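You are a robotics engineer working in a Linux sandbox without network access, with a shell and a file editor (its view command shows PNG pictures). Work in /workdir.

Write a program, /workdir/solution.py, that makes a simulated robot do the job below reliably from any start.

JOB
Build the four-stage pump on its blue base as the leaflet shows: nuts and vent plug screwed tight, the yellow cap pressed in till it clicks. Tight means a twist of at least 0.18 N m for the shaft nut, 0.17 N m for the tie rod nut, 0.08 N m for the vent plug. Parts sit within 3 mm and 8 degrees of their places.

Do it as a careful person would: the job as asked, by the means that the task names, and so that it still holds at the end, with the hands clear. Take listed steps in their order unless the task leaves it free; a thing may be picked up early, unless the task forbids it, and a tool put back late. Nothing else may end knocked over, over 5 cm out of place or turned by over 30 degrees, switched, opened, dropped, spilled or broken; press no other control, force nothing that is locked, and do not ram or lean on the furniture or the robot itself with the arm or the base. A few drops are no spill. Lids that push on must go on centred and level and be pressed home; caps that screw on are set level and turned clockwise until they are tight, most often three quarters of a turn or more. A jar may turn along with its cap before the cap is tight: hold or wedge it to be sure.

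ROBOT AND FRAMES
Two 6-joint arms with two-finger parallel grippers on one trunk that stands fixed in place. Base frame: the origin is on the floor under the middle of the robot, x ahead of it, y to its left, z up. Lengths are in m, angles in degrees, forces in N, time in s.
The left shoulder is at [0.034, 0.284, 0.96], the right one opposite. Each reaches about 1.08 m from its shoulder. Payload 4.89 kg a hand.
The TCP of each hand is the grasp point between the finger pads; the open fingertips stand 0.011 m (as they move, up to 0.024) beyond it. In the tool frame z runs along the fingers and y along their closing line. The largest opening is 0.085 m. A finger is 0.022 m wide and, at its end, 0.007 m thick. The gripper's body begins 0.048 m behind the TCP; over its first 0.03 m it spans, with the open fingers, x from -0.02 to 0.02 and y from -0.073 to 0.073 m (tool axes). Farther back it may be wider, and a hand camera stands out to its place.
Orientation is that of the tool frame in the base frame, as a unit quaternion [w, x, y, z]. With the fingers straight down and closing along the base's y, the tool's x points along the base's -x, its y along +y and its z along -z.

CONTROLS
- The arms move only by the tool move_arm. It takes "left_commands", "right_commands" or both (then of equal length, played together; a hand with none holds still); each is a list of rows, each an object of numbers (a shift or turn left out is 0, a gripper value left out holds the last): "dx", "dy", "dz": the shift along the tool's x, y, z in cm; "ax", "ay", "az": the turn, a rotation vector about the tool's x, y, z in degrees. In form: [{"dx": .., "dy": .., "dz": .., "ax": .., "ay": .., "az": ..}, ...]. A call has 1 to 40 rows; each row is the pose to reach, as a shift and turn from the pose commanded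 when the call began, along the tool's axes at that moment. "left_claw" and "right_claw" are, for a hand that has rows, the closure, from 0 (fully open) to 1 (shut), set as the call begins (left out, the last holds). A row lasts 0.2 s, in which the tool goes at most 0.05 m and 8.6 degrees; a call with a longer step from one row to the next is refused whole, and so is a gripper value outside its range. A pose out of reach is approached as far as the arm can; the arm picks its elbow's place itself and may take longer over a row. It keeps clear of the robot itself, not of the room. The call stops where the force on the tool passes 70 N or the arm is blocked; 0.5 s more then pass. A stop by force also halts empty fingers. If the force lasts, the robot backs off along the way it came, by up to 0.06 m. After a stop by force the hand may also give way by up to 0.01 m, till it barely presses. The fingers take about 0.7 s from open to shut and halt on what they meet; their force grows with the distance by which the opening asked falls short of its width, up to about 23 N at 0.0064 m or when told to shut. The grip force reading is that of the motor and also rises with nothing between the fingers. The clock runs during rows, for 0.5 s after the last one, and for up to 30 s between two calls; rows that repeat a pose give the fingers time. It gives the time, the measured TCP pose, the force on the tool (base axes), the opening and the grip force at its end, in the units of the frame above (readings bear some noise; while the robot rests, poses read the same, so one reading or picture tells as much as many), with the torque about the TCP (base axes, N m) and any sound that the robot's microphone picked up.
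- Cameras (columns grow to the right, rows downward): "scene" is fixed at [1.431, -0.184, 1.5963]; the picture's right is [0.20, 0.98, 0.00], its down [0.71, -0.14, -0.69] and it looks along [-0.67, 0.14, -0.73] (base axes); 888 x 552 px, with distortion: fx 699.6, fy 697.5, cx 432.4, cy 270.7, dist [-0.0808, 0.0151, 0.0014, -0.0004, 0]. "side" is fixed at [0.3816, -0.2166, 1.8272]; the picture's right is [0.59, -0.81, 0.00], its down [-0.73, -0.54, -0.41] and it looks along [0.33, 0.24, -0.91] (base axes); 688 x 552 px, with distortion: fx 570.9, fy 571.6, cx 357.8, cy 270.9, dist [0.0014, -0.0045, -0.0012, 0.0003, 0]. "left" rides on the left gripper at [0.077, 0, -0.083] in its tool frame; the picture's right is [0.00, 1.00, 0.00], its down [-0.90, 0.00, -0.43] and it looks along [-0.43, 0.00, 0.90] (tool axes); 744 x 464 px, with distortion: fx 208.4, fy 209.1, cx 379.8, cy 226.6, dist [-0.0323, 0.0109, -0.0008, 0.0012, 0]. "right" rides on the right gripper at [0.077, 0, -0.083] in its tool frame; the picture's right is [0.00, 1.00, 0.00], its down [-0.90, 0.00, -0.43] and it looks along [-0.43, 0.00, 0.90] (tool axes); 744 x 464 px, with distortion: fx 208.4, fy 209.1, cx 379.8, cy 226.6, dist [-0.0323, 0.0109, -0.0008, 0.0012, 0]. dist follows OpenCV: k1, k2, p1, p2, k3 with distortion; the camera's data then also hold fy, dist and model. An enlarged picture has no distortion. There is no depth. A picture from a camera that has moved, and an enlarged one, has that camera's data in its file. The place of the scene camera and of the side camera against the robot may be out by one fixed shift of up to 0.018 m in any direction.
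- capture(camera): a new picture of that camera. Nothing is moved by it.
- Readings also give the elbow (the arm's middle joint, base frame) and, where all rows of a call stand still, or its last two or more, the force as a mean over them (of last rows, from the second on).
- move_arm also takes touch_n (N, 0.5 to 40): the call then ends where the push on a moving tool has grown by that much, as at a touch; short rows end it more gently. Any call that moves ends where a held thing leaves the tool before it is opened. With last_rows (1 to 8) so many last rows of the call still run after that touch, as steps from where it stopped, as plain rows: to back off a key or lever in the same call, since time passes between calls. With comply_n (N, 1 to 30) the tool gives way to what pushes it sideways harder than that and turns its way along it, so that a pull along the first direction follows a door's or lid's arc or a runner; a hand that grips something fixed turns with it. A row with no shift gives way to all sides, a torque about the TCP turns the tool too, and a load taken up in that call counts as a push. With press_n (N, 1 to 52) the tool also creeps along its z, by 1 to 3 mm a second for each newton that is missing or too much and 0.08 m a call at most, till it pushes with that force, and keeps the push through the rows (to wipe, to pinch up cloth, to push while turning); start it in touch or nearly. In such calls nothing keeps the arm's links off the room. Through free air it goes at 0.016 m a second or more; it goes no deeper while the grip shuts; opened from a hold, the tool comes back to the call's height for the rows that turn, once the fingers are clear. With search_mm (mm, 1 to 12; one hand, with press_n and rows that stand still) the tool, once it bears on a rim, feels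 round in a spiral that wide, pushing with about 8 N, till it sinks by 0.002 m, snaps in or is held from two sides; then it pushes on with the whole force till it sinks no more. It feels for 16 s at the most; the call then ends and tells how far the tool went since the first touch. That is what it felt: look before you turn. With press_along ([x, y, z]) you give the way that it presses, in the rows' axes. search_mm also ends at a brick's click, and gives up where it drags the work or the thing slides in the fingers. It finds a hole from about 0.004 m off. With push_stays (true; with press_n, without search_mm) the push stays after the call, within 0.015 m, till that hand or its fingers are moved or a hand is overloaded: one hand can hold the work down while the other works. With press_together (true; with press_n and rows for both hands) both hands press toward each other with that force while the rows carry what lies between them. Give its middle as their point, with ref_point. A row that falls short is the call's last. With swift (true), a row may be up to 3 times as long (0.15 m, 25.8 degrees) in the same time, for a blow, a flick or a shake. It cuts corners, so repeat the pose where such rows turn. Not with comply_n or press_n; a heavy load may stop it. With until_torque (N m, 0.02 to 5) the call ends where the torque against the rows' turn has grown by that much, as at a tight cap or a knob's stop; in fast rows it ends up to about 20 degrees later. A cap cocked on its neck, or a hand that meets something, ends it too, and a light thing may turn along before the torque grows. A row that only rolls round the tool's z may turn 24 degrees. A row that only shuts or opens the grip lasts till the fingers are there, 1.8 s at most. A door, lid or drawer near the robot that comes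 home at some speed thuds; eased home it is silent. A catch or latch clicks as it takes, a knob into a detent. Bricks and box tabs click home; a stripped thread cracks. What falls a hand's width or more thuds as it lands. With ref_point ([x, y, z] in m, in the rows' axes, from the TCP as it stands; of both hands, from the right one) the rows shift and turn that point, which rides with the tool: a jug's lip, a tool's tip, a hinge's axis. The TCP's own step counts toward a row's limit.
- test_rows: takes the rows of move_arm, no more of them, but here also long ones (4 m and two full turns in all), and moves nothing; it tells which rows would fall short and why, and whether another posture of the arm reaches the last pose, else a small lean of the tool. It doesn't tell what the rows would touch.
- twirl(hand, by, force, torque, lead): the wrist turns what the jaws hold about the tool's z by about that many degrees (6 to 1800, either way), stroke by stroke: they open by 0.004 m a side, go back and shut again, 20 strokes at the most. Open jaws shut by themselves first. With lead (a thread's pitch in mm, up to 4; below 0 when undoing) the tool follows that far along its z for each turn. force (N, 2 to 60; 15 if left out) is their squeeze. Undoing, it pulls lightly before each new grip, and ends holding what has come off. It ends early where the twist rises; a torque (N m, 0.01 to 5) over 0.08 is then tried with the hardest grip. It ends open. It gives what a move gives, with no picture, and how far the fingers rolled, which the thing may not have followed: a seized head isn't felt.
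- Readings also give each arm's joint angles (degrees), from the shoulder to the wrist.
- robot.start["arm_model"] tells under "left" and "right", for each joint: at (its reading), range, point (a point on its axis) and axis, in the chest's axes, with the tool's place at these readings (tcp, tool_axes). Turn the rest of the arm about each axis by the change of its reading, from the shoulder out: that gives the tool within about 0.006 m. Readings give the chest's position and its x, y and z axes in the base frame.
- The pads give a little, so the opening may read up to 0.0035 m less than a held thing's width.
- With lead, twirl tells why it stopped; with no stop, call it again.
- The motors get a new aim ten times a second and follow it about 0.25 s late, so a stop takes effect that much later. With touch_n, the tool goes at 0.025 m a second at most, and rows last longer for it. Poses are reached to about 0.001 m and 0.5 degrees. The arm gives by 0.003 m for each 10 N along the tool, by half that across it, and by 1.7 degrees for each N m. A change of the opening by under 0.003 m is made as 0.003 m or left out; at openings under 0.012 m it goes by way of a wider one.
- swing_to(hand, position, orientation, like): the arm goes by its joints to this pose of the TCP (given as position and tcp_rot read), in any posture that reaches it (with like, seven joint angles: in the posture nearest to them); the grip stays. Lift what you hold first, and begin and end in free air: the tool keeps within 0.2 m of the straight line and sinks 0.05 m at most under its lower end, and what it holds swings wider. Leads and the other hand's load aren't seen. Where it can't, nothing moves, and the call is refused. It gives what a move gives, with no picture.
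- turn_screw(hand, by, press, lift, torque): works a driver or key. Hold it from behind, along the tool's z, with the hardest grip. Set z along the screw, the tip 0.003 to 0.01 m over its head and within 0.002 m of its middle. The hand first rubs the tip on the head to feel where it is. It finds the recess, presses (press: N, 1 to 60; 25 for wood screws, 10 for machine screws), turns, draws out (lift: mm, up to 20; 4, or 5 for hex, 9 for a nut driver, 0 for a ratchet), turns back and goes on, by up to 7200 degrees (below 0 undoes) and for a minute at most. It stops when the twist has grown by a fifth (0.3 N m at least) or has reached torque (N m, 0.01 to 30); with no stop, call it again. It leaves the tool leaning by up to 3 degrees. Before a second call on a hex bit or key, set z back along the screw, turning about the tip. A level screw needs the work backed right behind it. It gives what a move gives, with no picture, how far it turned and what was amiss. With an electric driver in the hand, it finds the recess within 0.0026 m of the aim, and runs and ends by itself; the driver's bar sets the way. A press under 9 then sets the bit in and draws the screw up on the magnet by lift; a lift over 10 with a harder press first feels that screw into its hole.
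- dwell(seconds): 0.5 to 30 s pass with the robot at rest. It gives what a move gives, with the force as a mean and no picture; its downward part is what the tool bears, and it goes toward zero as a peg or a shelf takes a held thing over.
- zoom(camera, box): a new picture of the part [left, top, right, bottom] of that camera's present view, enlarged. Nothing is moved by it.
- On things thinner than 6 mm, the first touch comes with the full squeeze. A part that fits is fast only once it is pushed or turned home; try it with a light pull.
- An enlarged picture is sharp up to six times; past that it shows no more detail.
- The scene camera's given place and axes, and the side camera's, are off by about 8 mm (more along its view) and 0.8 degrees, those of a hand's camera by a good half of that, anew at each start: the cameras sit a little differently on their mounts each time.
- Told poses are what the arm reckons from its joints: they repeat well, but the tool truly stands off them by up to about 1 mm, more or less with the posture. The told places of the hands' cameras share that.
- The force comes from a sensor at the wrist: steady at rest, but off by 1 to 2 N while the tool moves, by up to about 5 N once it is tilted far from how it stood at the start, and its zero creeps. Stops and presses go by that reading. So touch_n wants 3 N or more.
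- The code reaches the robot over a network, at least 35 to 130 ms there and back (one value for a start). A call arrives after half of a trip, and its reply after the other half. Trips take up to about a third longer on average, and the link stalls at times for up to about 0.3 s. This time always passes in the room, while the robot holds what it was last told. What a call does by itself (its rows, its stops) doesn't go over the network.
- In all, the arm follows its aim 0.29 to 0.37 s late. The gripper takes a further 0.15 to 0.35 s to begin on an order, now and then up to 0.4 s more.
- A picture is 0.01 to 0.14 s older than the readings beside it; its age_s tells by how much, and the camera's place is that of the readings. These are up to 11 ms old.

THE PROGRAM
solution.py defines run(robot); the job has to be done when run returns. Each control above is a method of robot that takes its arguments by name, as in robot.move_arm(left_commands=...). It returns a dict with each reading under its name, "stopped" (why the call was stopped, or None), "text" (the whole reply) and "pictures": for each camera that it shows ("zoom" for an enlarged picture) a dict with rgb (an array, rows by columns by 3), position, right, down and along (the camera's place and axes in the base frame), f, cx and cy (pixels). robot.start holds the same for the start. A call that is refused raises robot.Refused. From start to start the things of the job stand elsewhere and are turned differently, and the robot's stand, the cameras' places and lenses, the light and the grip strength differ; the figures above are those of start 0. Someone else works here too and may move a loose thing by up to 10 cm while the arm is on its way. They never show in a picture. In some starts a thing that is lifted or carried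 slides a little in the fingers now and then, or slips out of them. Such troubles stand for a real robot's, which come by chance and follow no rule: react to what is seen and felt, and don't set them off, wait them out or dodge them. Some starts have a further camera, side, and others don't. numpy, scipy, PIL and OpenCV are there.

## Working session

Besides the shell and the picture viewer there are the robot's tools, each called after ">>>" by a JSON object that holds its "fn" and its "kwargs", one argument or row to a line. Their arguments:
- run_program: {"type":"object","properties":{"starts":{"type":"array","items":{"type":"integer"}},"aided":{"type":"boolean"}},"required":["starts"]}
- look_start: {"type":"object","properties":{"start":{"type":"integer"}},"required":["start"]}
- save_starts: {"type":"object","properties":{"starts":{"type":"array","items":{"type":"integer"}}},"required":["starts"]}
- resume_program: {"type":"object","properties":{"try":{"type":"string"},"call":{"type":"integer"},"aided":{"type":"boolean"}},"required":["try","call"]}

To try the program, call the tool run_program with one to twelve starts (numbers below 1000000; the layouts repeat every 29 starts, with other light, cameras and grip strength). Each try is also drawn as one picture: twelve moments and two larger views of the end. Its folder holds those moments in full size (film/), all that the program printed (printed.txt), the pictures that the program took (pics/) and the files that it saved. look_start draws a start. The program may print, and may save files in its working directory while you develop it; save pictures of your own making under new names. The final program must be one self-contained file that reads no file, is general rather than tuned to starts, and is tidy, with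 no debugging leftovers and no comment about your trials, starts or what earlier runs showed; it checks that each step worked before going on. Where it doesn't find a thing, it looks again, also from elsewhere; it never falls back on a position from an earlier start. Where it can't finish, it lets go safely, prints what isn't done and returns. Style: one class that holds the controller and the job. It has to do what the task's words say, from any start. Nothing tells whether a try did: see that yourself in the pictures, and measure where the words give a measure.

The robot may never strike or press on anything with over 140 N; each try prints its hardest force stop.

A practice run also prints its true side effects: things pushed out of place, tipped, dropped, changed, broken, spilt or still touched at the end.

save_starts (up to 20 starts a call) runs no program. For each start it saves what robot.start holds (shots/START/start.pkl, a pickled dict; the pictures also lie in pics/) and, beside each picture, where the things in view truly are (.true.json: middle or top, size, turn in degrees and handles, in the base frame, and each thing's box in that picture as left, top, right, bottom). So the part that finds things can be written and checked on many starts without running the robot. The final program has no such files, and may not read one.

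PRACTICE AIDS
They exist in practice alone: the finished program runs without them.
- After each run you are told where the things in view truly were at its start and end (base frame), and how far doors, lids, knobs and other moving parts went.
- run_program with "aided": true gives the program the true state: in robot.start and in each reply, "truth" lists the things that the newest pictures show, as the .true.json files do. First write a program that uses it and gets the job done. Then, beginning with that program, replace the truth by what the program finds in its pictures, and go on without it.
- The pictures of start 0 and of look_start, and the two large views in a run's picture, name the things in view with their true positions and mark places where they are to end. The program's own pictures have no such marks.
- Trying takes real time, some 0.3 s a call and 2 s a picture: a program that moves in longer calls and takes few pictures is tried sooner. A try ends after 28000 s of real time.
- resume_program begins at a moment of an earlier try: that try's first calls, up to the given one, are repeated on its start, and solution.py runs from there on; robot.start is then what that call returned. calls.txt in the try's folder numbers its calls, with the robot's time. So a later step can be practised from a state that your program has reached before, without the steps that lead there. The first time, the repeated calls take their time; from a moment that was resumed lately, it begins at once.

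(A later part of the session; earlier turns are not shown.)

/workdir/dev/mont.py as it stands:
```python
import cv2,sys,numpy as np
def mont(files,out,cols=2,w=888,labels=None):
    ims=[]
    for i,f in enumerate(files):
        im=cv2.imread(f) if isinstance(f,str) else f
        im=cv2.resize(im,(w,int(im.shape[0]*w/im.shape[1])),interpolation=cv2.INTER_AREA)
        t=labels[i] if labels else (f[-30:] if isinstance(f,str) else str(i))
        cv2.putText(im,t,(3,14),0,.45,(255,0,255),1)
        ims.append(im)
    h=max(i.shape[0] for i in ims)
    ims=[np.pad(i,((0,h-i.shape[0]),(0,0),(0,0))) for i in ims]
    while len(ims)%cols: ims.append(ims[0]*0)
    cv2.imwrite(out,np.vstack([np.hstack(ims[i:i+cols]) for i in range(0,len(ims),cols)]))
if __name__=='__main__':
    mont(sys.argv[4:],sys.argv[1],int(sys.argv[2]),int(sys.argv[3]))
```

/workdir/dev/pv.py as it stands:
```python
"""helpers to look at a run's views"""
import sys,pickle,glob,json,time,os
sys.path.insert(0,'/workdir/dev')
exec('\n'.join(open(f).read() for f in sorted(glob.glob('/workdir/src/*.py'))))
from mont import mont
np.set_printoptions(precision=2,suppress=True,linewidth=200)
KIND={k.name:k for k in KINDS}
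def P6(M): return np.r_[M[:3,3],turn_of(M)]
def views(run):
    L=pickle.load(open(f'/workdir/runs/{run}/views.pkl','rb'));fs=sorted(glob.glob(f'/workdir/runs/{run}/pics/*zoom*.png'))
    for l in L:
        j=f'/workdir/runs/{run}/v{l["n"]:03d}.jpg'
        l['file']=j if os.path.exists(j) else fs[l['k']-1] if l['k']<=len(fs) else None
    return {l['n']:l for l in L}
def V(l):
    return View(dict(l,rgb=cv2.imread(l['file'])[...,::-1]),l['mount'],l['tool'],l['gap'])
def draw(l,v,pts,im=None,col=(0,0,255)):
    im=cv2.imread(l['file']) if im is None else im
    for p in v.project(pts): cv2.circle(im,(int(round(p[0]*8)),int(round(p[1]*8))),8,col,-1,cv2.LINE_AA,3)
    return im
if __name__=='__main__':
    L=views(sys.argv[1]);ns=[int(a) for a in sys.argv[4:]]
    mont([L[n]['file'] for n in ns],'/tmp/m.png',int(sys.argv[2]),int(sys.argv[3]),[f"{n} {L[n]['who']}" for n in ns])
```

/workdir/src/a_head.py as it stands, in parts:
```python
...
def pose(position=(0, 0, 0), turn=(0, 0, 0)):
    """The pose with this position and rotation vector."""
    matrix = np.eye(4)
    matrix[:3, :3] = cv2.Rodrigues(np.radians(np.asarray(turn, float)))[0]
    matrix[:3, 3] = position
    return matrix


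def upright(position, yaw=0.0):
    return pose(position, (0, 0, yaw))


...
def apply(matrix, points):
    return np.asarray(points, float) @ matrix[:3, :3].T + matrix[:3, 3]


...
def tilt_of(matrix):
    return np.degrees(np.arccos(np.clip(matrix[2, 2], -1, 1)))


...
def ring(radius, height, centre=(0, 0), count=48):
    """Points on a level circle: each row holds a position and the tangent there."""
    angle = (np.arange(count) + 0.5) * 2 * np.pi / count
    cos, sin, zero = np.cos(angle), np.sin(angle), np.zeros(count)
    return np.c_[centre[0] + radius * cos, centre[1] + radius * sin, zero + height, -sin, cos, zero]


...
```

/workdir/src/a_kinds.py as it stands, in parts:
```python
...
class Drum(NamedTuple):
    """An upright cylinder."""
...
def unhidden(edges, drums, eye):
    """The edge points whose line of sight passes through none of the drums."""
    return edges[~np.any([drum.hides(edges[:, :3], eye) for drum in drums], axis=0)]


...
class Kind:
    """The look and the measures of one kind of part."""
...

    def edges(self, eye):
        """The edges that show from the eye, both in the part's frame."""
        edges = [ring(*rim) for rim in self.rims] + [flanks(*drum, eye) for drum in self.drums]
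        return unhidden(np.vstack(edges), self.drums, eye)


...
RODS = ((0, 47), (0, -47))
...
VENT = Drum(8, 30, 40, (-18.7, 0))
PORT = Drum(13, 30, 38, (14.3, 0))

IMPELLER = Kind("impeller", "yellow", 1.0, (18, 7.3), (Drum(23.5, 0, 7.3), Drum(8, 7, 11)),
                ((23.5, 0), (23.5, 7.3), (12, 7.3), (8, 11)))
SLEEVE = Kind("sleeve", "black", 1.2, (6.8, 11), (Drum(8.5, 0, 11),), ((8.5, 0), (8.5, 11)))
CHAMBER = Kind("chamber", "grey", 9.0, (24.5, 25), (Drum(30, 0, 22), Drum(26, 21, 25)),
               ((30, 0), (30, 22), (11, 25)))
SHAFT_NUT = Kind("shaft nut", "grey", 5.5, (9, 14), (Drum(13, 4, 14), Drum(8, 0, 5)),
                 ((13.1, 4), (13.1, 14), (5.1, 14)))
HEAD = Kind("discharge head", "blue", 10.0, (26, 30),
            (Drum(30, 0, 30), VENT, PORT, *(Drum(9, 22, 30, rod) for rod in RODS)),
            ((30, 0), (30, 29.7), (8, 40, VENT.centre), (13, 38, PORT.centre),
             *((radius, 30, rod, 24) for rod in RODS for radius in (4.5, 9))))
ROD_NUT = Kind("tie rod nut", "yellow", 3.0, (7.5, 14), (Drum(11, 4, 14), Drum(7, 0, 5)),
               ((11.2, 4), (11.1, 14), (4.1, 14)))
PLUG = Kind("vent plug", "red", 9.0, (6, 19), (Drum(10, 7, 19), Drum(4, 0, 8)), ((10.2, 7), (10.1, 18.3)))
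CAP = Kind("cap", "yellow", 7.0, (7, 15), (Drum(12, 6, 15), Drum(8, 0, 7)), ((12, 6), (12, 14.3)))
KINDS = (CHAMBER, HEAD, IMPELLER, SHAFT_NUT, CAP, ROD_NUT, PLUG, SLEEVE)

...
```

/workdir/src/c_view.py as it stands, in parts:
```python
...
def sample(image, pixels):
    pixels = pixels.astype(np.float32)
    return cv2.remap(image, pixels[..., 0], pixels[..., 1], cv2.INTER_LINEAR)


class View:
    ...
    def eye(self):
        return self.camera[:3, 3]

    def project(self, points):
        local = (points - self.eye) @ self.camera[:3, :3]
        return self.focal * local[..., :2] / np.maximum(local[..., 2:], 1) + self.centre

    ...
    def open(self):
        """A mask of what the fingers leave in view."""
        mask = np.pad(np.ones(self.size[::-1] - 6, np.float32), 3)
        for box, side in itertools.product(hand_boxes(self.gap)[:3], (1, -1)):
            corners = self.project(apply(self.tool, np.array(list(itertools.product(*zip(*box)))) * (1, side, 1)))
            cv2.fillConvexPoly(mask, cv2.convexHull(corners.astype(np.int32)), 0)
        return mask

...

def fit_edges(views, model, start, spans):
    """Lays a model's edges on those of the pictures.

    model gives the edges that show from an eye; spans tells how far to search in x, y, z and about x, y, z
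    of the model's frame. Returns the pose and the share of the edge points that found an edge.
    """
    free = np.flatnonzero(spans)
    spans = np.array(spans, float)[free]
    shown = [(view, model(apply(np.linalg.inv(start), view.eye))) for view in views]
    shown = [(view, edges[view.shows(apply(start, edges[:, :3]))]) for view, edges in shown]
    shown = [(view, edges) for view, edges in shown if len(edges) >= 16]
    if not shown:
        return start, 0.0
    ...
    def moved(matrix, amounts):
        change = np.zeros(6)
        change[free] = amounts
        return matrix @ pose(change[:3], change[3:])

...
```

```bash
cd /workdir; grep -E -B7 -A3 'passed its limit' runs/014_start5/log.txt | cut -c1-330; grep -E "^(HITCH|DROP)" runs/014_*/log.txt | cut -c1-170
```

```text
  254 t560.7 send move_arm l 20 {} [670.8  106.7  820.9   -0.11  34.19] F[-0.8, 2.5, 2.4] T[-0.27, 0.1, -0.2] gap 85.1 @421
  255 t562.0 send move_arm l 1 {'left_claw': 0.13} [670.8  106.7  820.9   -0.11  34.19] F[-0.5, 2.4, 3.0] T[-0.25, 0.18, -0.19] gap 74.0 @421
  256 pick zoom @422
  257 t564.3 send move_arm l 1 {} [670.8  106.8  803.    -0.11  34.19] F[-0.1, 2.2, 2.7] T[-0.23, 0.19, -0.16] gap 74.0 @424
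  258 t566.5 send move_arm l 1 {'touch_n': 8} [670.7  107.   770.    -0.11  33.72] F[-0.2, 1.9, 2.6] T[-0.21, 0.16, -0.13] gap 74.0 @425
  259 t568.4 send move_arm l 1 {'left_claw': 1.0} [670.5  106.9  770.1   -0.25  33.72] F[-0.3, 1.9, 3.0] T[-0.2, 0.19, -0.13] gap 59.9 @427
  260 pick zoom @428
  261 t573.2 send move_arm l 19 {} [661.6  102.   853.1    0.06 -57.64] F[-1.0, -3.5, -4.8] T[0.25, 0.34, -0.43] gap 59.9 stops so far: 1, the hardest at 140 N stopped in row 19 (left hand): the force on the tool passed its limit at 140 N (the readings are from after the stop); the commanded pose is now the measured one @432
HITCH stopped in row 19 (left hand): the force on the tool passed its limit at 140 N (the readings are from after the stop); the commanded pose is now the measured one 
runs/014_start16/log.txt:DROP sleeve 0 50 [836. 556.] [[1000.0, 483.0, 750.0], [835.0, 555.0, 750.0], [1001.0, 619.0, 750.0]] 
runs/014_start16/log.txt:DROP tie rod nut 30 50 [756. 476.] [[601.0, 211.0, 750.0], [704.0, 471.0, 750.0], [603.0, 699.0, 750.0], [601.0, 730.0, 750.0]] 
runs/014_start16/log.txt:DROP vent plug 30 50 [820. 460.] [[722.0, 443.0, 750.0]] 
runs/014_start16/log.txt:DROP shaft nut 0 50 [772. 268.] [[913.0, -76.0, 750.0], [948.0, -47.0, 750.0], [838.0, 13.0, 750.0], [866.0, 35.0, 750.0], [835.0, 41.0, 750.0], 
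runs/014_start16/log.txt:DROP impeller 34 70 [836. 364.] [[700.0, 491.0, 750.0]] 
runs/014_start16/log.txt:DROP sleeve 0 50 [884. 316.] [[1113.0, -22.0, 750.0], [1046.0, 243.0, 750.0], [884.0, 316.0, 750.0], [1048.0, 379.0, 750.0]] 
runs/014_start16/log.txt:DROP tie rod nut 30 160 [836. 428.] [[1084.0, 65.0, 750.0], [688.0, 410.0, 750.0], [1100.0, 698.0, 750.0]] 
runs/014_start16/log.txt:DROP chamber 34 70 [820. 460.] [[1065.0, 40.0, 750.0], [1060.0, 115.0, 750.0], [1045.0, 205.0, 750.0], [1020.0, 280.0, 750.0], [730.0, 410.0, 750
runs/014_start16/log.txt:DROP impeller 34 70 [836. 396.] [] 
runs/014_start16/log.txt:DROP sleeve 0 160 [708.  -4.] [[872.0, -73.0, 750.0], [706.0, -4.0, 750.0], [869.0, 60.0, 750.0]] 
runs/014_start16/log.txt:DROP chamber 34 70 [756. 556.] [[1039.0, 208.0, 750.0], [1039.0, 273.0, 750.0], [739.0, 543.0, 750.0]] 
runs/014_start3/log.txt:DROP sleeve 30 50 [788. 348.] [[850.0, 15.0, 750.0], [965.0, 285.0, 750.0], [702.0, 345.0, 750.0]] 
runs/014_start3/log.txt:DROP tie rod nut 0 50 [820. 332.] [[1076.0, -114.0, 750.0], [1070.0, -81.0, 750.0], [821.0, 332.0, 750.0], [923.0, 695.0, 750.0], [942.0, 695.0, 7
runs/014_start3/log.txt:DROP vent plug 0 160 [ 836. -436.] [[837.0, -436.0, 750.0]] 
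runs/014_start3/log.txt:DROP cap 30 50 [ 724. -484.] [[587.0, -752.0, 750.0], [587.0, -718.0, 750.0], [587.0, -716.0, 750.0], [963.0, -716.0, 750.0], [587.0, -714.0, 750.
runs/014_start3/log.txt:DROP shaft nut 30 160 [804. 556.] [[1061.0, 120.0, 750.0], [1061.0, 148.0, 750.0], [705.0, 529.0, 750.0]] 
runs/014_start3/log.txt:DROP impeller 34 70 [804. 492.] [] 
runs/014_start3/log.txt:HITCH it is no longer where it was 
runs/014_start3/log.txt:DROP tie rod nut 0 50 [820. 444.] [[820.0, 444.0, 750.0], [1038.0, 699.0, 750.0]] 
runs/014_start3/log.txt:HITCH it slipped out of the fingers 
runs/014_start3/log.txt:DROP impeller 34 70 [868. 540.] [[698.0, 364.0, 750.0]] 
runs/014_start3/log.txt:DROP sleeve 30 50 [852. 556.] [[700.0, 327.0, 750.0], [1028.0, 493.0, 750.0], [1030.0, 630.0, 750.0]] 
runs/014_start3/log.txt:DROP chamber 34 70 [884. 556.] [[1083.0, 175.0, 750.0], [1108.0, 265.0, 750.0], [858.0, 310.0, 750.0]] 
runs/014_start5/log.txt:DROP sleeve 0 50 [852. 540.] [[1013.0, 482.0, 749.0], [851.0, 540.0, 749.0], [1013.0, 612.0, 749.0]] 
runs/014_start5/log.txt:DROP tie rod nut 0 50 [756. 508.] [[600.0, 238.0, 749.0], [600.0, 267.0, 749.0], [600.0, 269.0, 749.0], [600.0, 271.0, 749.0], [600.0, 273.0, 749.
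runs/014_start5/log.txt:DROP vent plug 0 50 [ 820. -468.] [[822.0, -468.0, 750.0], [1055.0, -85.0, 750.0]] 
runs/014_start5/log.txt:DROP shaft nut 30 50 [708.  -4.] [[593.0, -279.0, 750.0], [548.0, -262.0, 750.0], [593.0, -220.0, 750.0], [593.0, -162.0, 750.0], [593.0, -125.0, 
runs/014_start5/log.txt:DROP impeller 34 70 [ 884. -404.] [[1069.0, -622.0, 750.0], [748.0, -375.0, 750.0]] 
runs/014_start5/log.txt:DROP sleeve 30 50 [ 884. -404.] [[1032.0, -801.0, 750.0], [1034.0, -767.0, 750.0], [1034.0, -747.0, 750.0], [1032.0, -726.0, 750.0], [1032.0, -703
runs/014_start5/log.txt:DROP tie rod nut 30 50 [ 884. -404.] [[1140.0, -845.0, 750.0], [1142.0, -654.0, 750.0], [729.0, -342.0, 750.0], [1074.0, -77.0, 750.0]] 
runs/014_start5/log.txt:DROP chamber 34 70 [ 708. -148.] [[706.0, -150.0, 750.0], [856.0, 65.0, 750.0], [536.0, 75.0, 750.0]] 
runs/014_start5/log.txt:DROP impeller 34 70 [724. 284.] [[587.0, 16.0, 749.0], [587.0, 106.0, 749.0], [587.0, 193.0, 749.0], [587.0, 279.0, 749.0], [587.0, 349.0, 749.0],
runs/014_start5/log.txt:DROP sleeve 0 50 [724. 236.] [[887.0, 175.0, 749.0], [724.0, 236.0, 749.0], [888.0, 308.0, 749.0]] 
runs/014_start5/log.txt:HITCH stopped in row 19 (left hand): the force on the tool passed its limit at 140 N (the readings are from after the stop); the commanded pose is
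runs/014_start8/log.txt:DROP sleeve 0 50 [724. 556.] [[725.0, 556.0, 750.0], [896.0, 626.0, 750.0]] 
runs/014_start8/log.txt:DROP vent plug 30 50 [756. 460.] [[721.0, 455.0, 750.0]] 
runs/014_start8/log.txt:DROP cap 0 50 [ 820. -484.] [[643.0, -606.0, 750.0], [821.0, -484.0, 750.0]] 
runs/014_start8/log.txt:DROP shaft nut 30 160 [ 708. -500.] [[598.0, -785.0, 750.0], [548.0, -764.0, 750.0], [548.0, -707.0, 750.0], [897.0, -629.0, 750.0], [866.0, -610.
runs/014_start8/log.txt:DROP impeller 34 70 [ 836. -132.] [] 
runs/014_start8/log.txt:DROP sleeve 0 50 [ 708. -148.] [[874.0, -217.0, 750.0], [708.0, -147.0, 750.0], [874.0, -91.0, 750.0]] 
runs/014_start8/log.txt:DROP chamber 34 70 [ 852. -500.] [[975.0, -860.0, 750.0], [725.0, -760.0, 750.0], [725.0, -625.0, 750.0], [980.0, -625.0, 750.0], [740.0, -480.0, 
runs/014_start8/log.txt:DROP impeller 34 70 [ 868. -500.] [[1061.0, -681.0, 750.0]] 
runs/014_start8/log.txt:DROP sleeve 30 50 [ 868. -500.] [[1025.0, -883.0, 750.0], [1029.0, -850.0, 750.0], [1029.0, -829.0, 750.0], [1029.0, -812.0, 750.0], [1029.0, -782
runs/014_start8/log.txt:DROP chamber 34 70 [ 708. -180.] [[530.0, -221.0, 750.0], [690.0, -166.0, 750.0], [530.0, -16.0, 750.0], [530.0, 64.0, 750.0], [855.0, 69.0, 750.0
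```

```bash
cd /workdir/dev && python3 - <<'E'
from pv import *
ims=[]
for s in (16,3,5,8):
    L=views(f'014_start{s}')
    for n,l in L.items():
        if l.get('yaw')==0:
            im=cv2.imread(l['file']);v=V(l);c=v.project(l['P']);k=KIND[l['kind']];r=(k.radius+14)*v.focal/np.linalg.norm(l['P']-v.eye)
            M=np.array([[r/85,0,c[0]-r],[0,r/85,c[1]-r]]);im=cv2.warpAffine(im,M,(170,170),flags=cv2.WARP_INVERSE_MAP|cv2.INTER_AREA)
            cv2.putText(im,f"{s}/{n} {l['kind'][:7]}",(2,12),0,0.42,(255,255,255),1);ims.append(im)
while len(ims)%9: ims.append(ims[0]*0)
cv2.imwrite('/tmp/m.png',np.vstack([np.hstack(ims[i:i+9]) for i in range(0,len(ims),9)]))
E
```

```text
(no output)
```

View /tmp/m.png

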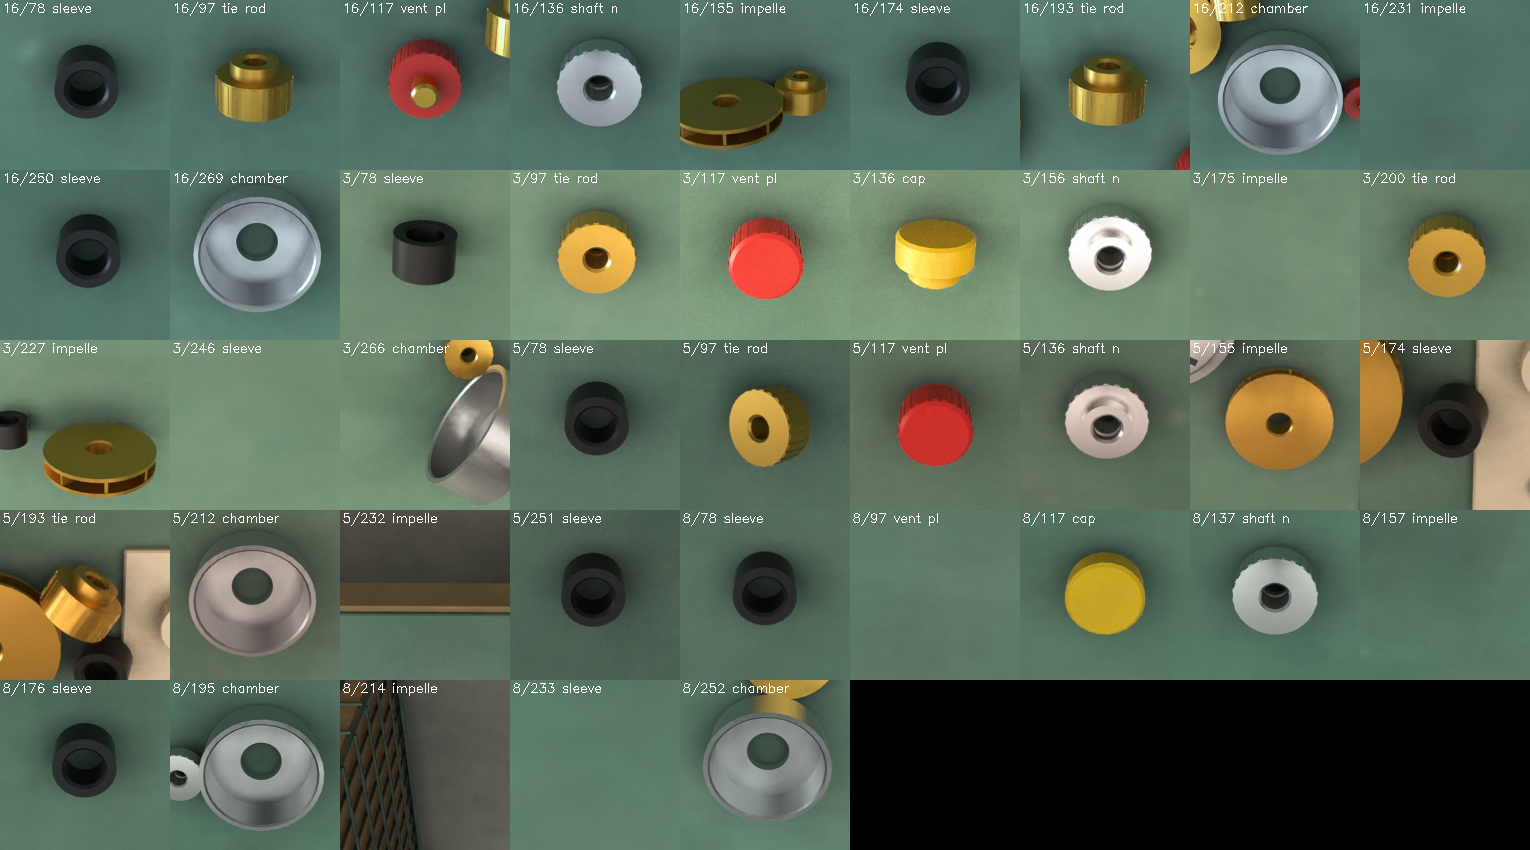

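```bash
cd /workdir && grep -E "^(LOOSE|CAL)" runs/014_*/log.txt | sed 's/np.float64//g; s/\.0,/,/g; s/runs.014_//'; cd dev; python3 - <<'E'
from pv import *
L=views('014_start16');ims=[]
for n,l in L.items():
    if n<70 and l['hand']=='right' and l['who']=='overlook': ims.append(l['file'])
mont(ims[:4],'/tmp/m.png',2,744)
E
```

```text
start16/log.txt:CAL left [ 1.47  1.09 -2.55 -0.04 -0.25 -0.02] bench 739.76 base [834.91  49.7  739.76   0.     0.     0.04] 
start16/log.txt:CAL right [4.47 2.94 8.28 0.04 0.02 0.09] bench 740.05 base [834.84  49.58 740.05   0.     0.    -0.03] 
start16/log.txt:LOOSE [('cap', 809, -329, (0.95)), ('chamber', 792, -166, 0.92), ('chamber', 871, -107, 0.93), ('chamber', 1020, -238, 0.95), ('chamber', 699, -201, 0.9), ('discharge head', 792, -423, 0.85), ('impeller', 862, 351, 0.96), ('impeller', 702, 360, 0.98), ('impeller', 683, -96, 0.98), ('impeller', 723, 152, 1.0), ('shaft nut', 810, 234, (0.91)), ('sleeve', 669, 244, 0.94), ('sleeve', 929, 468, 0.97), ('sleeve', 1064, -614, 0.54), ('sleeve', 1267, -121, 0.47), ('sleeve', 694, 88, 1.0), ('sleeve', 896, 171, 0.96), ('tie rod nut', 918, 216, (0.92)), ('tie rod nut', 785, 166, (0.95)), ('vent plug', 683, -310, 0.99)] 
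start3/log.txt:CAL left [-1.71 -1.99 -0.33  0.09 -0.07 -0.01] bench 739.66 base [835.15  50.26 739.66   0.     0.     0.09] 
start3/log.txt:CAL right [-1.06  2.56 -1.07  0.33  0.29 -0.16] bench 740.26 base [835.27  50.61 740.26   0.     0.     0.15] 
start3/log.txt:LOOSE [('cap', 899, -311, (0.97)), ('chamber', 947, -16, 0.95), ('chamber', 690, -102, 1.0), ('chamber', 657, -230, 0.9), ('chamber', 763, -189, 1.0), ('discharge head', 908, -159, 0.87), ('impeller', 962, 413, 0.94), ('impeller', 699, 133, 0.96), ('impeller', 776, 177, 0.91), ('impeller', 965, 226, 0.93), ('shaft nut', 781, 451, (0.79)), ('sleeve', 746, 241, 0.76), ('sleeve', 656, 262, 0.95), ('sleeve', 709, 34, 0.98), ('sleeve', 854, 237, 0.98), ('tie rod nut', 640, 53, (0.46)), ('tie rod nut', 634, 106, (0.85)), ('vent plug', 729, -382, 1.0)] 
start5/log.txt:CAL left [-2.35  1.79 -4.67  0.04 -0.41 -0.16] bench 739.25 base [834.67  49.27 739.25   0.     0.    -0.14] 
start5/log.txt:CAL right [-0.55 -5.19  2.88 -0.15 -0.35 -0.09] bench 739.67 base [835.04  49.15 739.67   0.     0.    -0.2 ] 
start5/log.txt:LOOSE [('cap', 952, -114, (0.94)), ('chamber', 692, -135, 0.89), ('chamber', 675, 107, 1.0), ('chamber', 694, -419, 0.83), ('chamber', 974, -337, 0.87), ('discharge head', 852, -168, 0.92), ('impeller', 1101, 366, 0.97), ('impeller', 798, 306, 0.95), ('impeller', 806, 376, 0.98), ('impeller', 891, 394, 0.99), ('shaft nut', 770, 228, (0.89)), ('sleeve', 878, 291, 0.99), ('sleeve', 686, 401, 0.98), ('sleeve', 942, -61, 0.99), ('sleeve', 820, 211, 0.88), ('tie rod nut', 745, 357, (0.91)), ('tie rod nut', 776, -64, (0.92)), ('vent plug', 844, -437, 1.0)] 
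start8/log.txt:CAL left [ 0.2   0.05  1.51 -0.22  0.15 -0.1 ] bench 740.07 base [835.11  49.86 740.07   0.     0.    -0.23] 
start8/log.txt:CAL right [  2.68   0.99 -10.64  -0.04   0.2   -0.53] bench 739.56 base [834.92  50.01 739.56   0.     0.     0.14] 
start8/log.txt:LOOSE [('cap', 686, -254, (0.89)), ('chamber', 951, -5, 0.94), ('chamber', 691, -30, 0.93), ('chamber', 746, -384, 1.0), ('chamber', 784, -224, 1.0), ('discharge head', 923, -366, 0.87), ('impeller', 670, 363, 0.98), ('impeller', 943, 407, 0.93), ('impeller', 680, 161, 0.98), ('impeller', 811, 200, 0.96), ('shaft nut', 757, 266, (0.8)), ('sleeve', 794, 321, 0.78), ('sleeve', 781, 359, 0.79), ('sleeve', 894, 479, 0.96), ('sleeve', 692, 66, 0.94), ('tie rod nut', 919, 80, (0.84)), ('tie rod nut', 930, -122, (0.91)), ('vent plug', 845, -126, 1.0)] 
```

View /tmp/m.png

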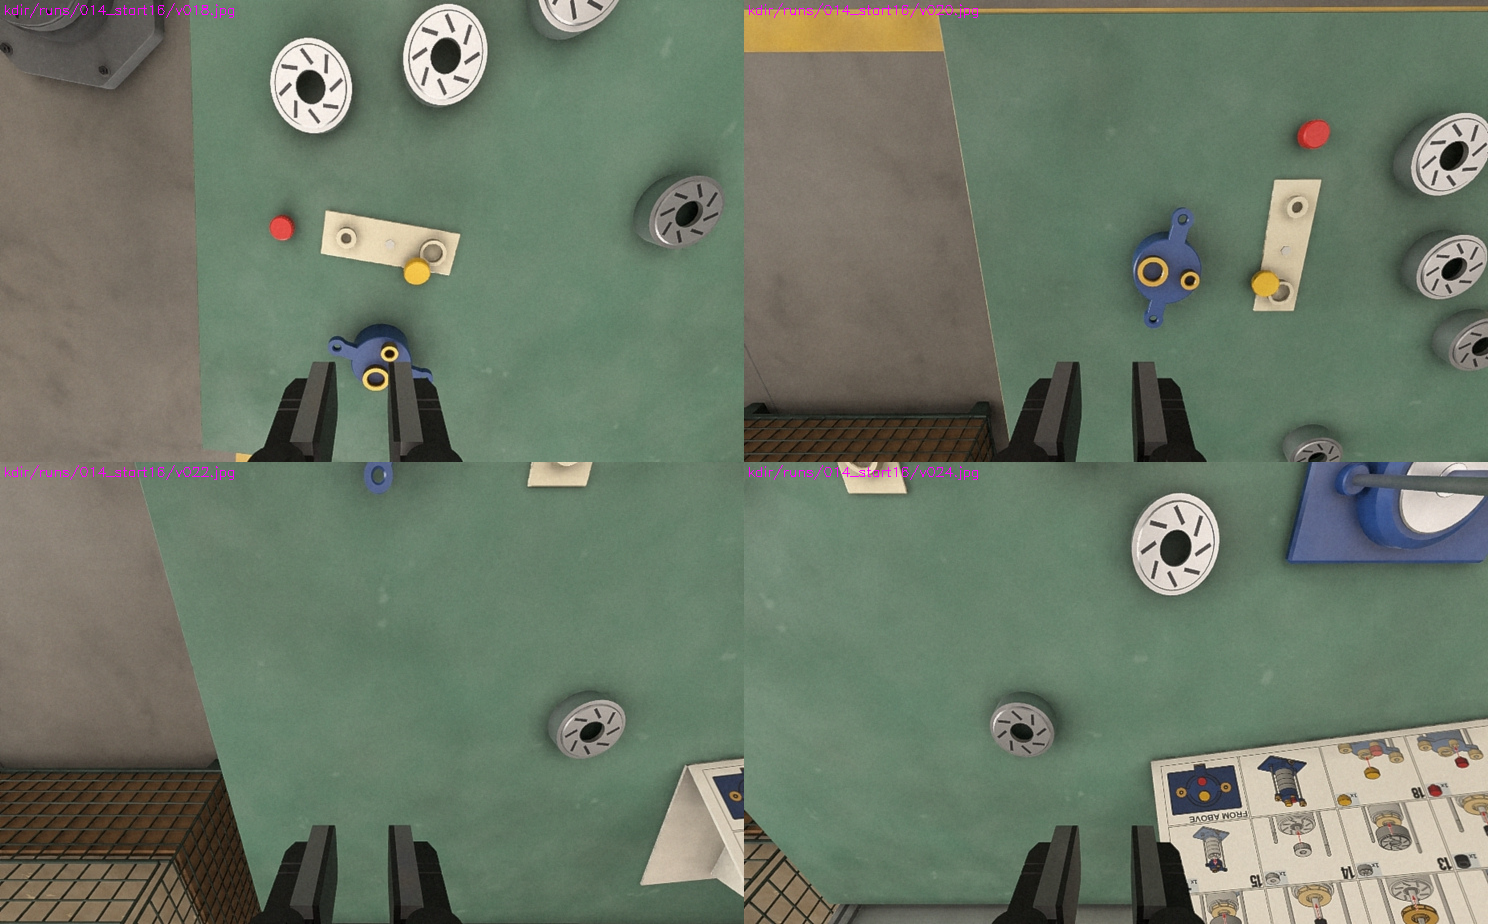

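```bash
cd /workdir && python3 - <<'E'
s=open('src/a_kinds.py').read()
a=s.index('IMPELLER = Kind'); b=s.index('KINDS = (')
s=s[:a]+'''IMPELLER = Kind("impeller", "yellow", 1.0, (18, 7.3), (Drum(23.5, 0, 7.3), Drum(8, 7, 11)),
                ((23.5, 0), (23.5, 7.3), (12, 7.3), (8, 11), (5.5, 0)))
SLEEVE = Kind("sleeve", "black", 1.2, (6.8, 11), (Drum(8.5, 0, 11),), ((8.5, 0), (8.5, 11)))
CHAMBER = Kind("chamber", "grey", 9.0, (24.5, 25), (Drum(30, 0, 22), Drum(26, 21, 25)),
               ((30, 0), (30, 22), (11, 25), (27.3, 0)))
SHAFT_NUT = Kind("shaft nut", "grey", 5.5, (9, 14), (Drum(13, 4, 14), Drum(8, 0, 5)),
                 ((13.1, 4), (13.1, 14), (5.1, 14), (8, 0), (5.1, 0)))
HEAD = Kind("discharge head", "blue", 10.0, (26, 30),
            (Drum(30, 0, 30), VENT, PORT, *(Drum(9, 22, 30, rod) for rod in RODS)),
            ((30, 0), (30, 29.7), (8, 40, VENT.centre), (13, 38, PORT.centre),
             *((radius, 30, rod, 24) for rod in RODS for radius in (4.5, 9))))
ROD_NUT = Kind("tie rod nut", "yellow", 3.0, (7.5, 14), (Drum(11, 4, 14), Drum(7, 0, 5)),
               ((11, 4), (11, 14), (4.1, 14), (7, 0), (4.1, 0)))
PLUG = Kind("vent plug", "red", 9.0, (6, 19), (Drum(10, 7, 19), Drum(4, 0, 8)), ((10, 7), (10, 18), (3.5, 0)))
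CAP = Kind("cap", "yellow", 7.0, (7, 15), (Drum(12, 6, 15), Drum(8, 0, 7)), ((12, 6), (12, 14), (7.5, 0)))
'''+s[b:]
s=s.replace('''    def edges(self, eye):''','''    def lying(self, middle, yaw, tilt):
        """The pose with the gripped drum's middle at this point, tipped over toward the yaw."""
        return upright(middle, yaw) @ pose(turn=(0, tilt, 0)) @ pose((0, 0, -self.waist))

    def edges(self, eye):''')
open('src/a_kinds.py','w').write(s)
E
cat > dev/ev6.py <<'E'
from pv import *
def cases():
    for s in (16,3,5,8):
        L=views(f'014_start{s}');E=[l for l in L.values() if 'yaw' in l]
        for i in range(0,len(E),3): yield s,E[i:i+3]
def identify(vs,kind,point,bench,verbose=False):
    span=5+kind.radius/2.5
    attitudes=[(0,0),(0,180)]+[(yaw,tilt) for tilt,step in ((45,45),(90,20),(135,45)) for yaw in range(0,360,step)]
    fits=[]
    for yaw,tilt in attitudes:
        start=kind.lying(point,yaw,tilt); start[2,3]+=bench+2-apply(start,kind.points)[:,2].min()
        fits.append(fit_edges(vs,kind.edges,start,(span,span,span,0,0,0)))
    for keep,spans in ((12,(2.5,2.5,2.5,18,18,0)),(6,(1.5,1.5,1.5,7,7,0))):
        fits=[fit_edges(vs,kind.edges,p,spans) for p,s in sorted(fits,key=lambda f:-f[1])[:keep]]
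    out=[(s,tilt_of(p),apply(p,kind.points)[:,2].min()-bench,p) for p,s in fits]
    return sorted(out,key=lambda o:-o[0]*(o[2]>-1.5))
if __name__=='__main__':
  ims=[]
  for s,ls in cases():
    t=time.time();vs=[V(l) for l in ls];l=ls[1];k=KIND[l['kind']]
    o=identify(vs,k,l['P'],l['bench']);print(s,l['n'],k.name,[(round(a,2),round(b),round(c,1)) for a,b,c,_ in o[:5]].__repr__().replace('np.float64',''),round(time.time()-t,1))
    p=o[0][3];v=vs[1];im=cv2.imread(l['file']);P=apply(p,(0,0,k.waist));c=v.project(P);r=(k.radius+10)*v.focal/np.linalg.norm(P-v.eye)
    M=np.array([[r/85,0,c[0]-r],[0,r/85,c[1]-r]]);im=cv2.warpAffine(im,M,(170,170),flags=cv2.WARP_INVERSE_MAP|cv2.INTER_AREA)
    for q in (v.project(apply(p,k.edges(apply(np.linalg.inv(p),v.eye))[:,:3]))-c+r)*85/r: cv2.circle(im,(int(q[0]*8),int(q[1]*8)),5,(255,0,255),-1,cv2.LINE_AA,3)
    cv2.putText(im,f"{s}/{l['n']} {o[0][0]:.2f}",(2,12),0,0.42,(255,255,255),1);ims.append(im)
  while len(ims)%9: ims.append(ims[0]*0)
  cv2.imwrite('/tmp/m.png',np.vstack([np.hstack(ims[i:i+9]) for i in range(0,len(ims),9)]))
E
cd dev && python3 ev6.py
```

```text
16 78 sleeve [(0.98, 0, (-0.6)), (0.98, 180, (-0.6)), (0.69, 20, (-4.4)), (0.69, 160, (-4.4)), (0.67, 160, (-4.4))] 2.1
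16 97 tie rod nut [(0.95, 92, (-1.3)), (0.63, 87, (-1.5)), (0.59, 87, (5.5)), (0.56, 67, (-0.3)), (0.51, 118, (-0.3))] 3.8
16 117 vent plug [(0.89, 178, (-1.2)), (0.52, 30, (-0.6)), (0.96, 0, (-6.9)), (0.62, 26, (-5.5)), (0.55, 47, (-3.5))] 2.8
16 136 shaft nut [(0.91, 0, (-0.8)), (0.9, 0, (-0.8)), (0.88, 0, (-0.8)), (0.8, 3, (-1.2)), (0.75, 2, (-1.2))] 3.4
16 155 impeller [(0.79, 94, (-1.0)), (0.53, 91, (-6.6)), (0.5, 89, (-13.5)), (0.52, 88, (-4.9)), (0.49, 89, (-12.1))] 4.2
16 174 sleeve [(0.98, 0, (-1.3)), (0.98, 180, (-1.3)), (0.71, 20, (-5.1)), (0.7, 20, (-5.1)), (0.69, 160, (-5.1))] 2.1
16 193 tie rod nut [(0.88, 91, (0.3)), (0.56, 86, (0.1)), (0.54, 67, (0.2)), (0.49, 32, (-0.2)), (0.5, 93, (-5.6))] 4.3
16 212 chamber [(0.89, 180, (-0.4)), (0.88, 180, (-0.4)), (0.87, 180, (-0.4)), (0.87, 180, (-0.4)), (0.83, 179, (-0.6))] 3.3
16 231 impeller [(0.0, 6, (3.4)), (0.0, 156, (5.1)), (0.0, 35, (13.2)), (0.0, 37, (6.9)), (0.0, 61, (-8.0))] 4.0
16 250 sleeve [(0.99, 0, (-0.9)), (0.98, 180, (-0.9)), (0.67, 161, (-4.9)), (0.68, 20, (-4.9)), (0.68, 20, (-4.9))] 2.1
16 269 chamber [(0.89, 180, (-0.5)), (0.87, 180, (-0.4)), (0.86, 180, (-0.4)), (0.85, 180, (-0.6)), (0.6, 1, (2.2))] 3.0
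3 78 sleeve [(0.79, 90, (-0.1)), (0.78, 90, (-0.1)), (0.78, 90, (-0.1)), (0.49, 103, (-3.0)), (0.48, 77, (-3.0))] 1.9
3 97 tie rod nut [(0.8, 2, (0.1)), (0.79, 0, (0.1)), (0.78, 0, (0.1)), (0.77, 1, (-0.1)), (0.77, 1, (-0.0))] 2.9
3 117 vent plug [(0.99, 0, (0.5)), (0.71, 15, (-0.6)), (0.68, 12, (-1.1)), (0.66, 17, (-0.5)), (0.62, 19, (0.2))] 2.2
3 136 cap [(0.94, 90, (0.4)), (0.92, 90, (0.5)), (0.92, 90, (0.5)), (0.61, 90, (0.5)), (0.51, 48, (-0.1))] 2.1
3 156 shaft nut [(0.59, 178, (0.0)), (0.64, 1, (-4.2)), (0.64, 1, (-4.2)), (0.53, 29, (-4.4)), (0.51, 32, (-4.1))] 4.0
3 175 impeller [(0.0, 11, (0.9)), (0.0, 152, (-7.9)), (0.0, 52, (-18.1)), (0.0, 33, (5.2)), (0.0, 54, (-18.1))] 3.3
3 200 tie rod nut [(0.75, 1, (0.1)), (0.74, 1, (0.2)), (0.72, 2, (-0.1)), (0.71, 0, (0.3)), (0.67, 3, (-0.0))] 3.4
3 227 impeller [(0.71, 90, (0.6)), (0.65, 90, (0.3)), (0.49, 90, (-0.4)), (0.42, 89, (3.5)), (0.36, 98, (-0.4))] 4.0
3 246 sleeve [(0.0, 22, (7.2)), (0.0, 151, (6.7)), (0.0, 46, (6.3)), (0.0, 54, (-7.0)), (0.0, 72, (0.8))] 2.1
3 266 chamber [(0.73, 90, (0.1)), (0.43, 88, (-1.4)), (0.28, 79, (5.5)), (0.22, 88, (-0.5)), (0.43, 88, (-1.6))] 2.4
5 78 sleeve [(0.98, 0, (-0.5)), (0.98, 180, (-0.5)), (0.69, 159, (-4.5)), (0.63, 21, (-4.3)), (0.59, 134, (-4.4))] 2.0
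5 97 tie rod nut [(0.95, 41, (-0.2)), (0.95, 41, (-0.2)), (0.95, 41, (-0.2)), (0.91, 41, (-0.2)), (0.46, 80, (-1.3))] 3.9
5 117 vent plug [(0.98, 0, (0.2)), (0.68, 18, (-0.1)), (0.66, 18, (-0.9)), (0.62, 18, (-0.1)), (0.59, 179, (6.1))] 3.0
5 136 shaft nut [(0.72, 180, (0.3)), (0.7, 1, (-4.1)), (0.5, 33, (-3.7)), (0.51, 32, (-3.8)), (0.49, 30, (-4.9))] 3.3
5 155 impeller [(0.87, 180, (0.4)), (0.86, 180, (0.4)), (0.86, 180, (0.4)), (0.86, 180, (0.4)), (0.86, 180, (0.4))] 3.5
5 174 sleeve [(0.96, 13, (0.3)), (0.94, 13, (0.2)), (0.94, 167, (0.2)), (0.55, 153, (-6.3)), (0.54, 27, (-6.4))] 2.2
5 193 tie rod nut [(0.95, 90, (0.9)), (0.95, 90, (0.9)), (0.95, 90, (0.8)), (0.53, 119, (-1.0)), (0.5, 94, (0.6))] 3.3
5 212 chamber [(0.95, 180, (0.7)), (0.94, 180, (0.7)), (0.88, 179, (0.4)), (0.58, 0, (3.3)), (0.55, 174, (-2.0))] 3.1
5 232 impeller [(0.4, 91, (2.2)), (0.32, 118, (0.8)), (0.29, 90, (2.1)), (0.33, 63, (-19.9)), (0.33, 63, (-20.0))] 4.0
5 251 sleeve [(0.99, 0, (-0.1)), (0.99, 180, (-0.1)), (0.7, 20, (-4.0)), (0.67, 16, (-3.2)), (0.68, 20, (-4.0))] 1.6
8 78 sleeve [(0.98, 180, (-0.6)), (0.98, 0, (-0.7)), (0.7, 159, (-4.5)), (0.63, 160, (-4.4)), (0.62, 159, (-4.1))] 1.7
8 97 vent plug [(0.0, 31, (2.0)), (0.0, 159, (-4.9)), (0.0, 40, (0.3)), (0.0, 51, (-0.5)), (0.0, 31, (2.1))] 3.0
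8 117 cap [(0.91, 1, (0.0)), (0.91, 0, (0.2)), (0.91, 0, (0.2)), (0.91, 0, (0.1)), (0.87, 1, (-0.0))] 2.5
8 137 shaft nut [(0.96, 0, (0.6)), (0.94, 0, (0.6)), (0.93, 0, (0.6)), (0.92, 0, (0.6)), (0.91, 0, (0.6))] 2.8
8 157 impeller [(0.01, 150, (11.5)), (0.01, 144, (17.7)), (0.0, 88, (6.4)), (0.01, 124, (-2.6)), (0.0, 100, (17.6))] 3.9
8 176 sleeve [(0.98, 0, (0.1)), (0.98, 180, (0.1)), (0.7, 21, (-3.8)), (0.69, 159, (-3.8)), (0.62, 21, (-3.7))] 2.1
8 195 chamber [(0.89, 180, (0.3)), (0.89, 180, (0.3)), (0.89, 180, (0.3)), (0.88, 180, (0.3)), (0.57, 0, (3.1))] 3.2
8 214 impeller [(0.52, 90, (17.7)), (0.41, 97, (20.8)), (0.4, 90, (14.3)), (0.37, 76, (17.2)), (0.36, 100, (10.5))] 4.6
8 233 sleeve [(0.0, 1, (0.3)), (0.0, 172, (-2.5)), (0.0, 30, (7.7)), (0.0, 63, (-9.4)), (0.0, 29, (-0.9))] 1.5
8 252 chamber [(0.87, 175, (0.6)), (0.84, 175, (0.8)), (0.6, 5, (2.8)), (0.59, 177, (1.8)), (0.33, 154, (-3.0))] 2.3
```

View /tmp/m.png

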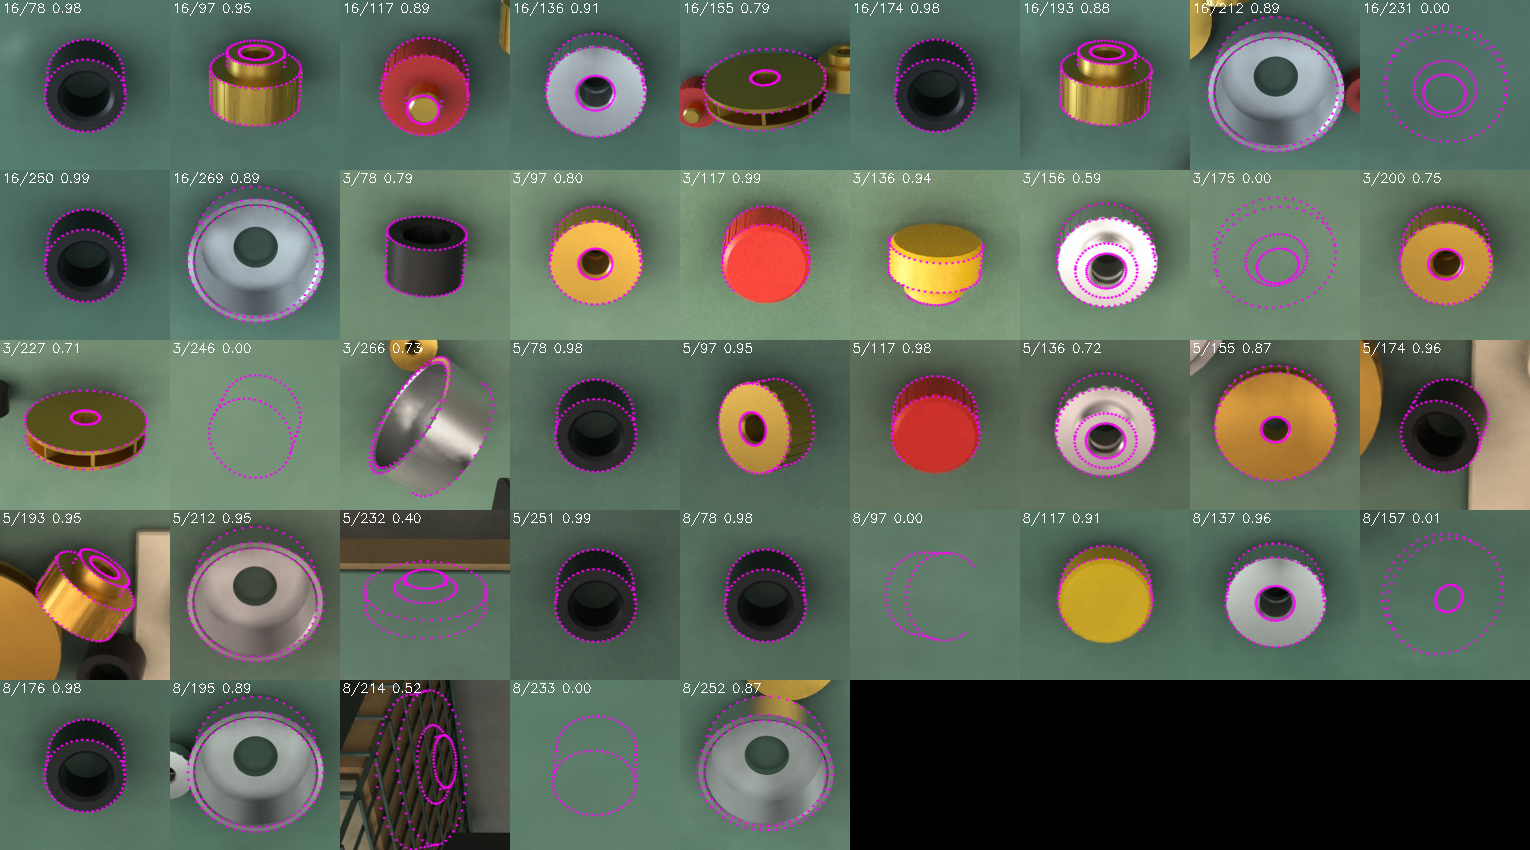

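```bash
cd /workdir/dev && cat > ev7.py <<'E'
from pv import *
from collections import defaultdict
import dataclasses
D=defaultdict(list)
for r in ('013_start0','013_start4','013_start11'):
    for n,l in views(r).items():
        if l['who']=='check_held' and l['file'] and (r,n) not in (('013_start0',165),('013_start11',237)): D[l['held'][0]].append((V(l),l['tool']@l['held'][1]))
def bias(k):
    o=[]
    for v,w in D[k.name]:
        w,s=fit_edges([v],k.edges,w,(2,2,0,0,0,0));p,s=fit_edges([v],k.edges,w,(7,0,7,0,12,0));p,s=fit_edges([v],k.edges,p,(1.5,0,1.5,0,3,0));o.append(np.r_[P6(np.linalg.inv(w)@p)[[0,2,4]],s])
    return np.median(o,0),np.std(o,0),len(o)
for k in KINDS:
    if not D[k.name]: continue
    print(k.name,*bias(k))
    if k is HEAD: continue
    for rim in k.rims:
        o=[]
        for v,w in D[k.name]:
            w,s=fit_edges([v],k.edges,w,(2,2,0,0,0,0));eye=apply(np.linalg.inv(w),v.eye)
            p,s=fit_edges([v],lambda e:unhidden(ring(*rim,count=120),k.drums,e),w,(1,0,1.5,0,0,0))
            if s>0:
                c=(np.linalg.inv(w)@p)[:3,3]+(0,0,rim[1]); t=eye[0]/(eye[0]-c[0]); o.append((rim[0]*t,eye[2]+(c[2]-eye[2])*t,s))
        if o: print('   ',rim,np.median(o,0),np.std(o,0))
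E
python3 ev7.py; ls ../runs/013_start0/pics | wc -l
```

```text
chamber [ 0.34 -0.36 -0.06  0.98] [0.27 0.39 0.15 0.03] 12
    (30, 0) [29.87 -0.04  0.97] [0.11 0.12 0.06]
    (30, 22) [29.94 21.96  0.97] [0.12 0.12 0.02]
    (11, 25) [10.91 24.9   0.99] [0.05 0.12 0.03]
226Traceback (most recent call last):
  File "/workdir/dev/ev7.py", line 21, in <module>
    p,s=fit_edges([v],lambda e:unhidden(ring(*rim,count=120),k.drums,e),w,(1,0,1.5,0,0,0))
        ~~~~~~~~~^^^^^^^^^^^^^^^^^^^^^^^^^^^^^^^^^^^^^^^^^^^^^^^^^^^^^^^^^^^^^^^^^^^^^^^^^
  File "<string>", line 482, in fit_edges
  File "<string>", line 363, in shows
  File "<string>", line 322, in sample
cv2.error: OpenCV(4.12.0) /io/opencv/modules/imgproc/src/imgwarp.cpp:1703: error: (-215:Assertion failed) !_map1.empty() in function 'remap'
```

```bash
cd /workdir && python3 - <<'E'
s=open('src/c_view.py').read()
s=s.replace('''    pixels = pixels.astype(np.float32)
    return cv2.remap(image, pixels[..., 0], pixels[..., 1], cv2.INTER_LINEAR)
''','''    columns, rows = np.moveaxis(pixels.astype(np.float32), -1, 0)
    return cv2.remap(image, columns, rows, cv2.INTER_LINEAR) if rows.size else rows
''')
s=s.replace('def fit_edges(views, model, start, spans):','def fit_edges(views, model, start, spans, pivot=np.eye(4)):')
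s=s.replace('''    of the model's frame. Returns the pose and the share of the edge points that found an edge.''','''    of the pivot, a pose in the model's frame. Returns the pose and the share of the edge points that found an edge.''')
s=s.replace("return matrix @ pose(change[:3], change[3:])","return matrix @ pivot @ pose(change[:3], change[3:]) @ np.linalg.inv(pivot)")
open('src/c_view.py','w').write(s)
E
cd dev; python3 ev7.py
```

```text
chamber [ 0.34 -0.36 -0.06  0.98] [0.27 0.39 0.15 0.03] 12
    (30, 0) [29.87 -0.04  0.97] [0.11 0.12 0.06]
    (30, 22) [29.94 21.96  0.97] [0.12 0.12 0.02]
    (11, 25) [10.91 24.9   0.99] [0.05 0.12 0.03]
discharge head [ 0.06 -0.03 -0.06  0.79] [0.01 0.01 0.02 0.02] 2
impeller [ 0.15 -0.1  -1.7   0.92] [0.37 0.5  0.16 0.01] 12
    (23.5, 0) [23.41 -0.57  1.  ] [0.1  0.49 0.02]
    (23.5, 7.3) [23.74  7.4   0.98] [0.17 0.22 0.04]
    (12, 7.3) [11.91  7.66  0.93] [0.04 0.1  0.03]
    (8, 11) [ 8.06 10.67  1.  ] [0.04 0.11 0.01]
shaft nut [ 0.17 -0.2  -0.1   0.98] [0.19 0.19 0.2  0.01] 2
    (13.1, 4) [12.96  3.75  0.98] [0.02 0.01 0.02]
    (13.1, 14) [13.06 13.98  0.96] [0.02 0.03 0.02]
    (5.1, 14) [ 5.14 13.98  0.97] [0.   0.   0.01]
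cap [ 0.3  -0.74  0.41  1.  ] [0.1  0.31 0.31 0.  ] 3
    (12, 6) [11.91  5.77  1.  ] [0.02 0.06 0.  ]
    (12, 14) [11.98 13.95  1.  ] [0.03 0.02 0.  ]
tie rod nut [-0.17  0.24 -0.15  0.97] [0.05 0.05 0.12 0.01] 5
    (11, 4) [10.94  3.84  1.  ] [0.06 0.1  0.01]
    (11, 14) [11.03 13.96  0.99] [0.03 0.03 0.01]
    (4.1, 14) [ 4.14 14.04  0.97] [0.   0.01 0.01]
vent plug [ 0.53 -0.76 -0.2   0.95] [1.48 1.59 1.33 0.02] 3
    (10, 7) [9.94 6.91 1.  ] [0.18 0.26 0.  ]
    (10, 18) [10.11 18.    0.93] [0.08 0.12 0.03]
    (3.5, 0) [3.27 0.21 1.  ] [0. 0. 0.]
sleeve [ 0.03 -0.06 -0.2   0.98] [0.66 0.49 4.71 0.05] 12
    (8.5, 0) [ 8.39 -0.21  1.  ] [0.04 0.08 0.  ]
    (8.5, 11) [ 8.51 10.99  0.99] [0.02 0.02 0.04]
```

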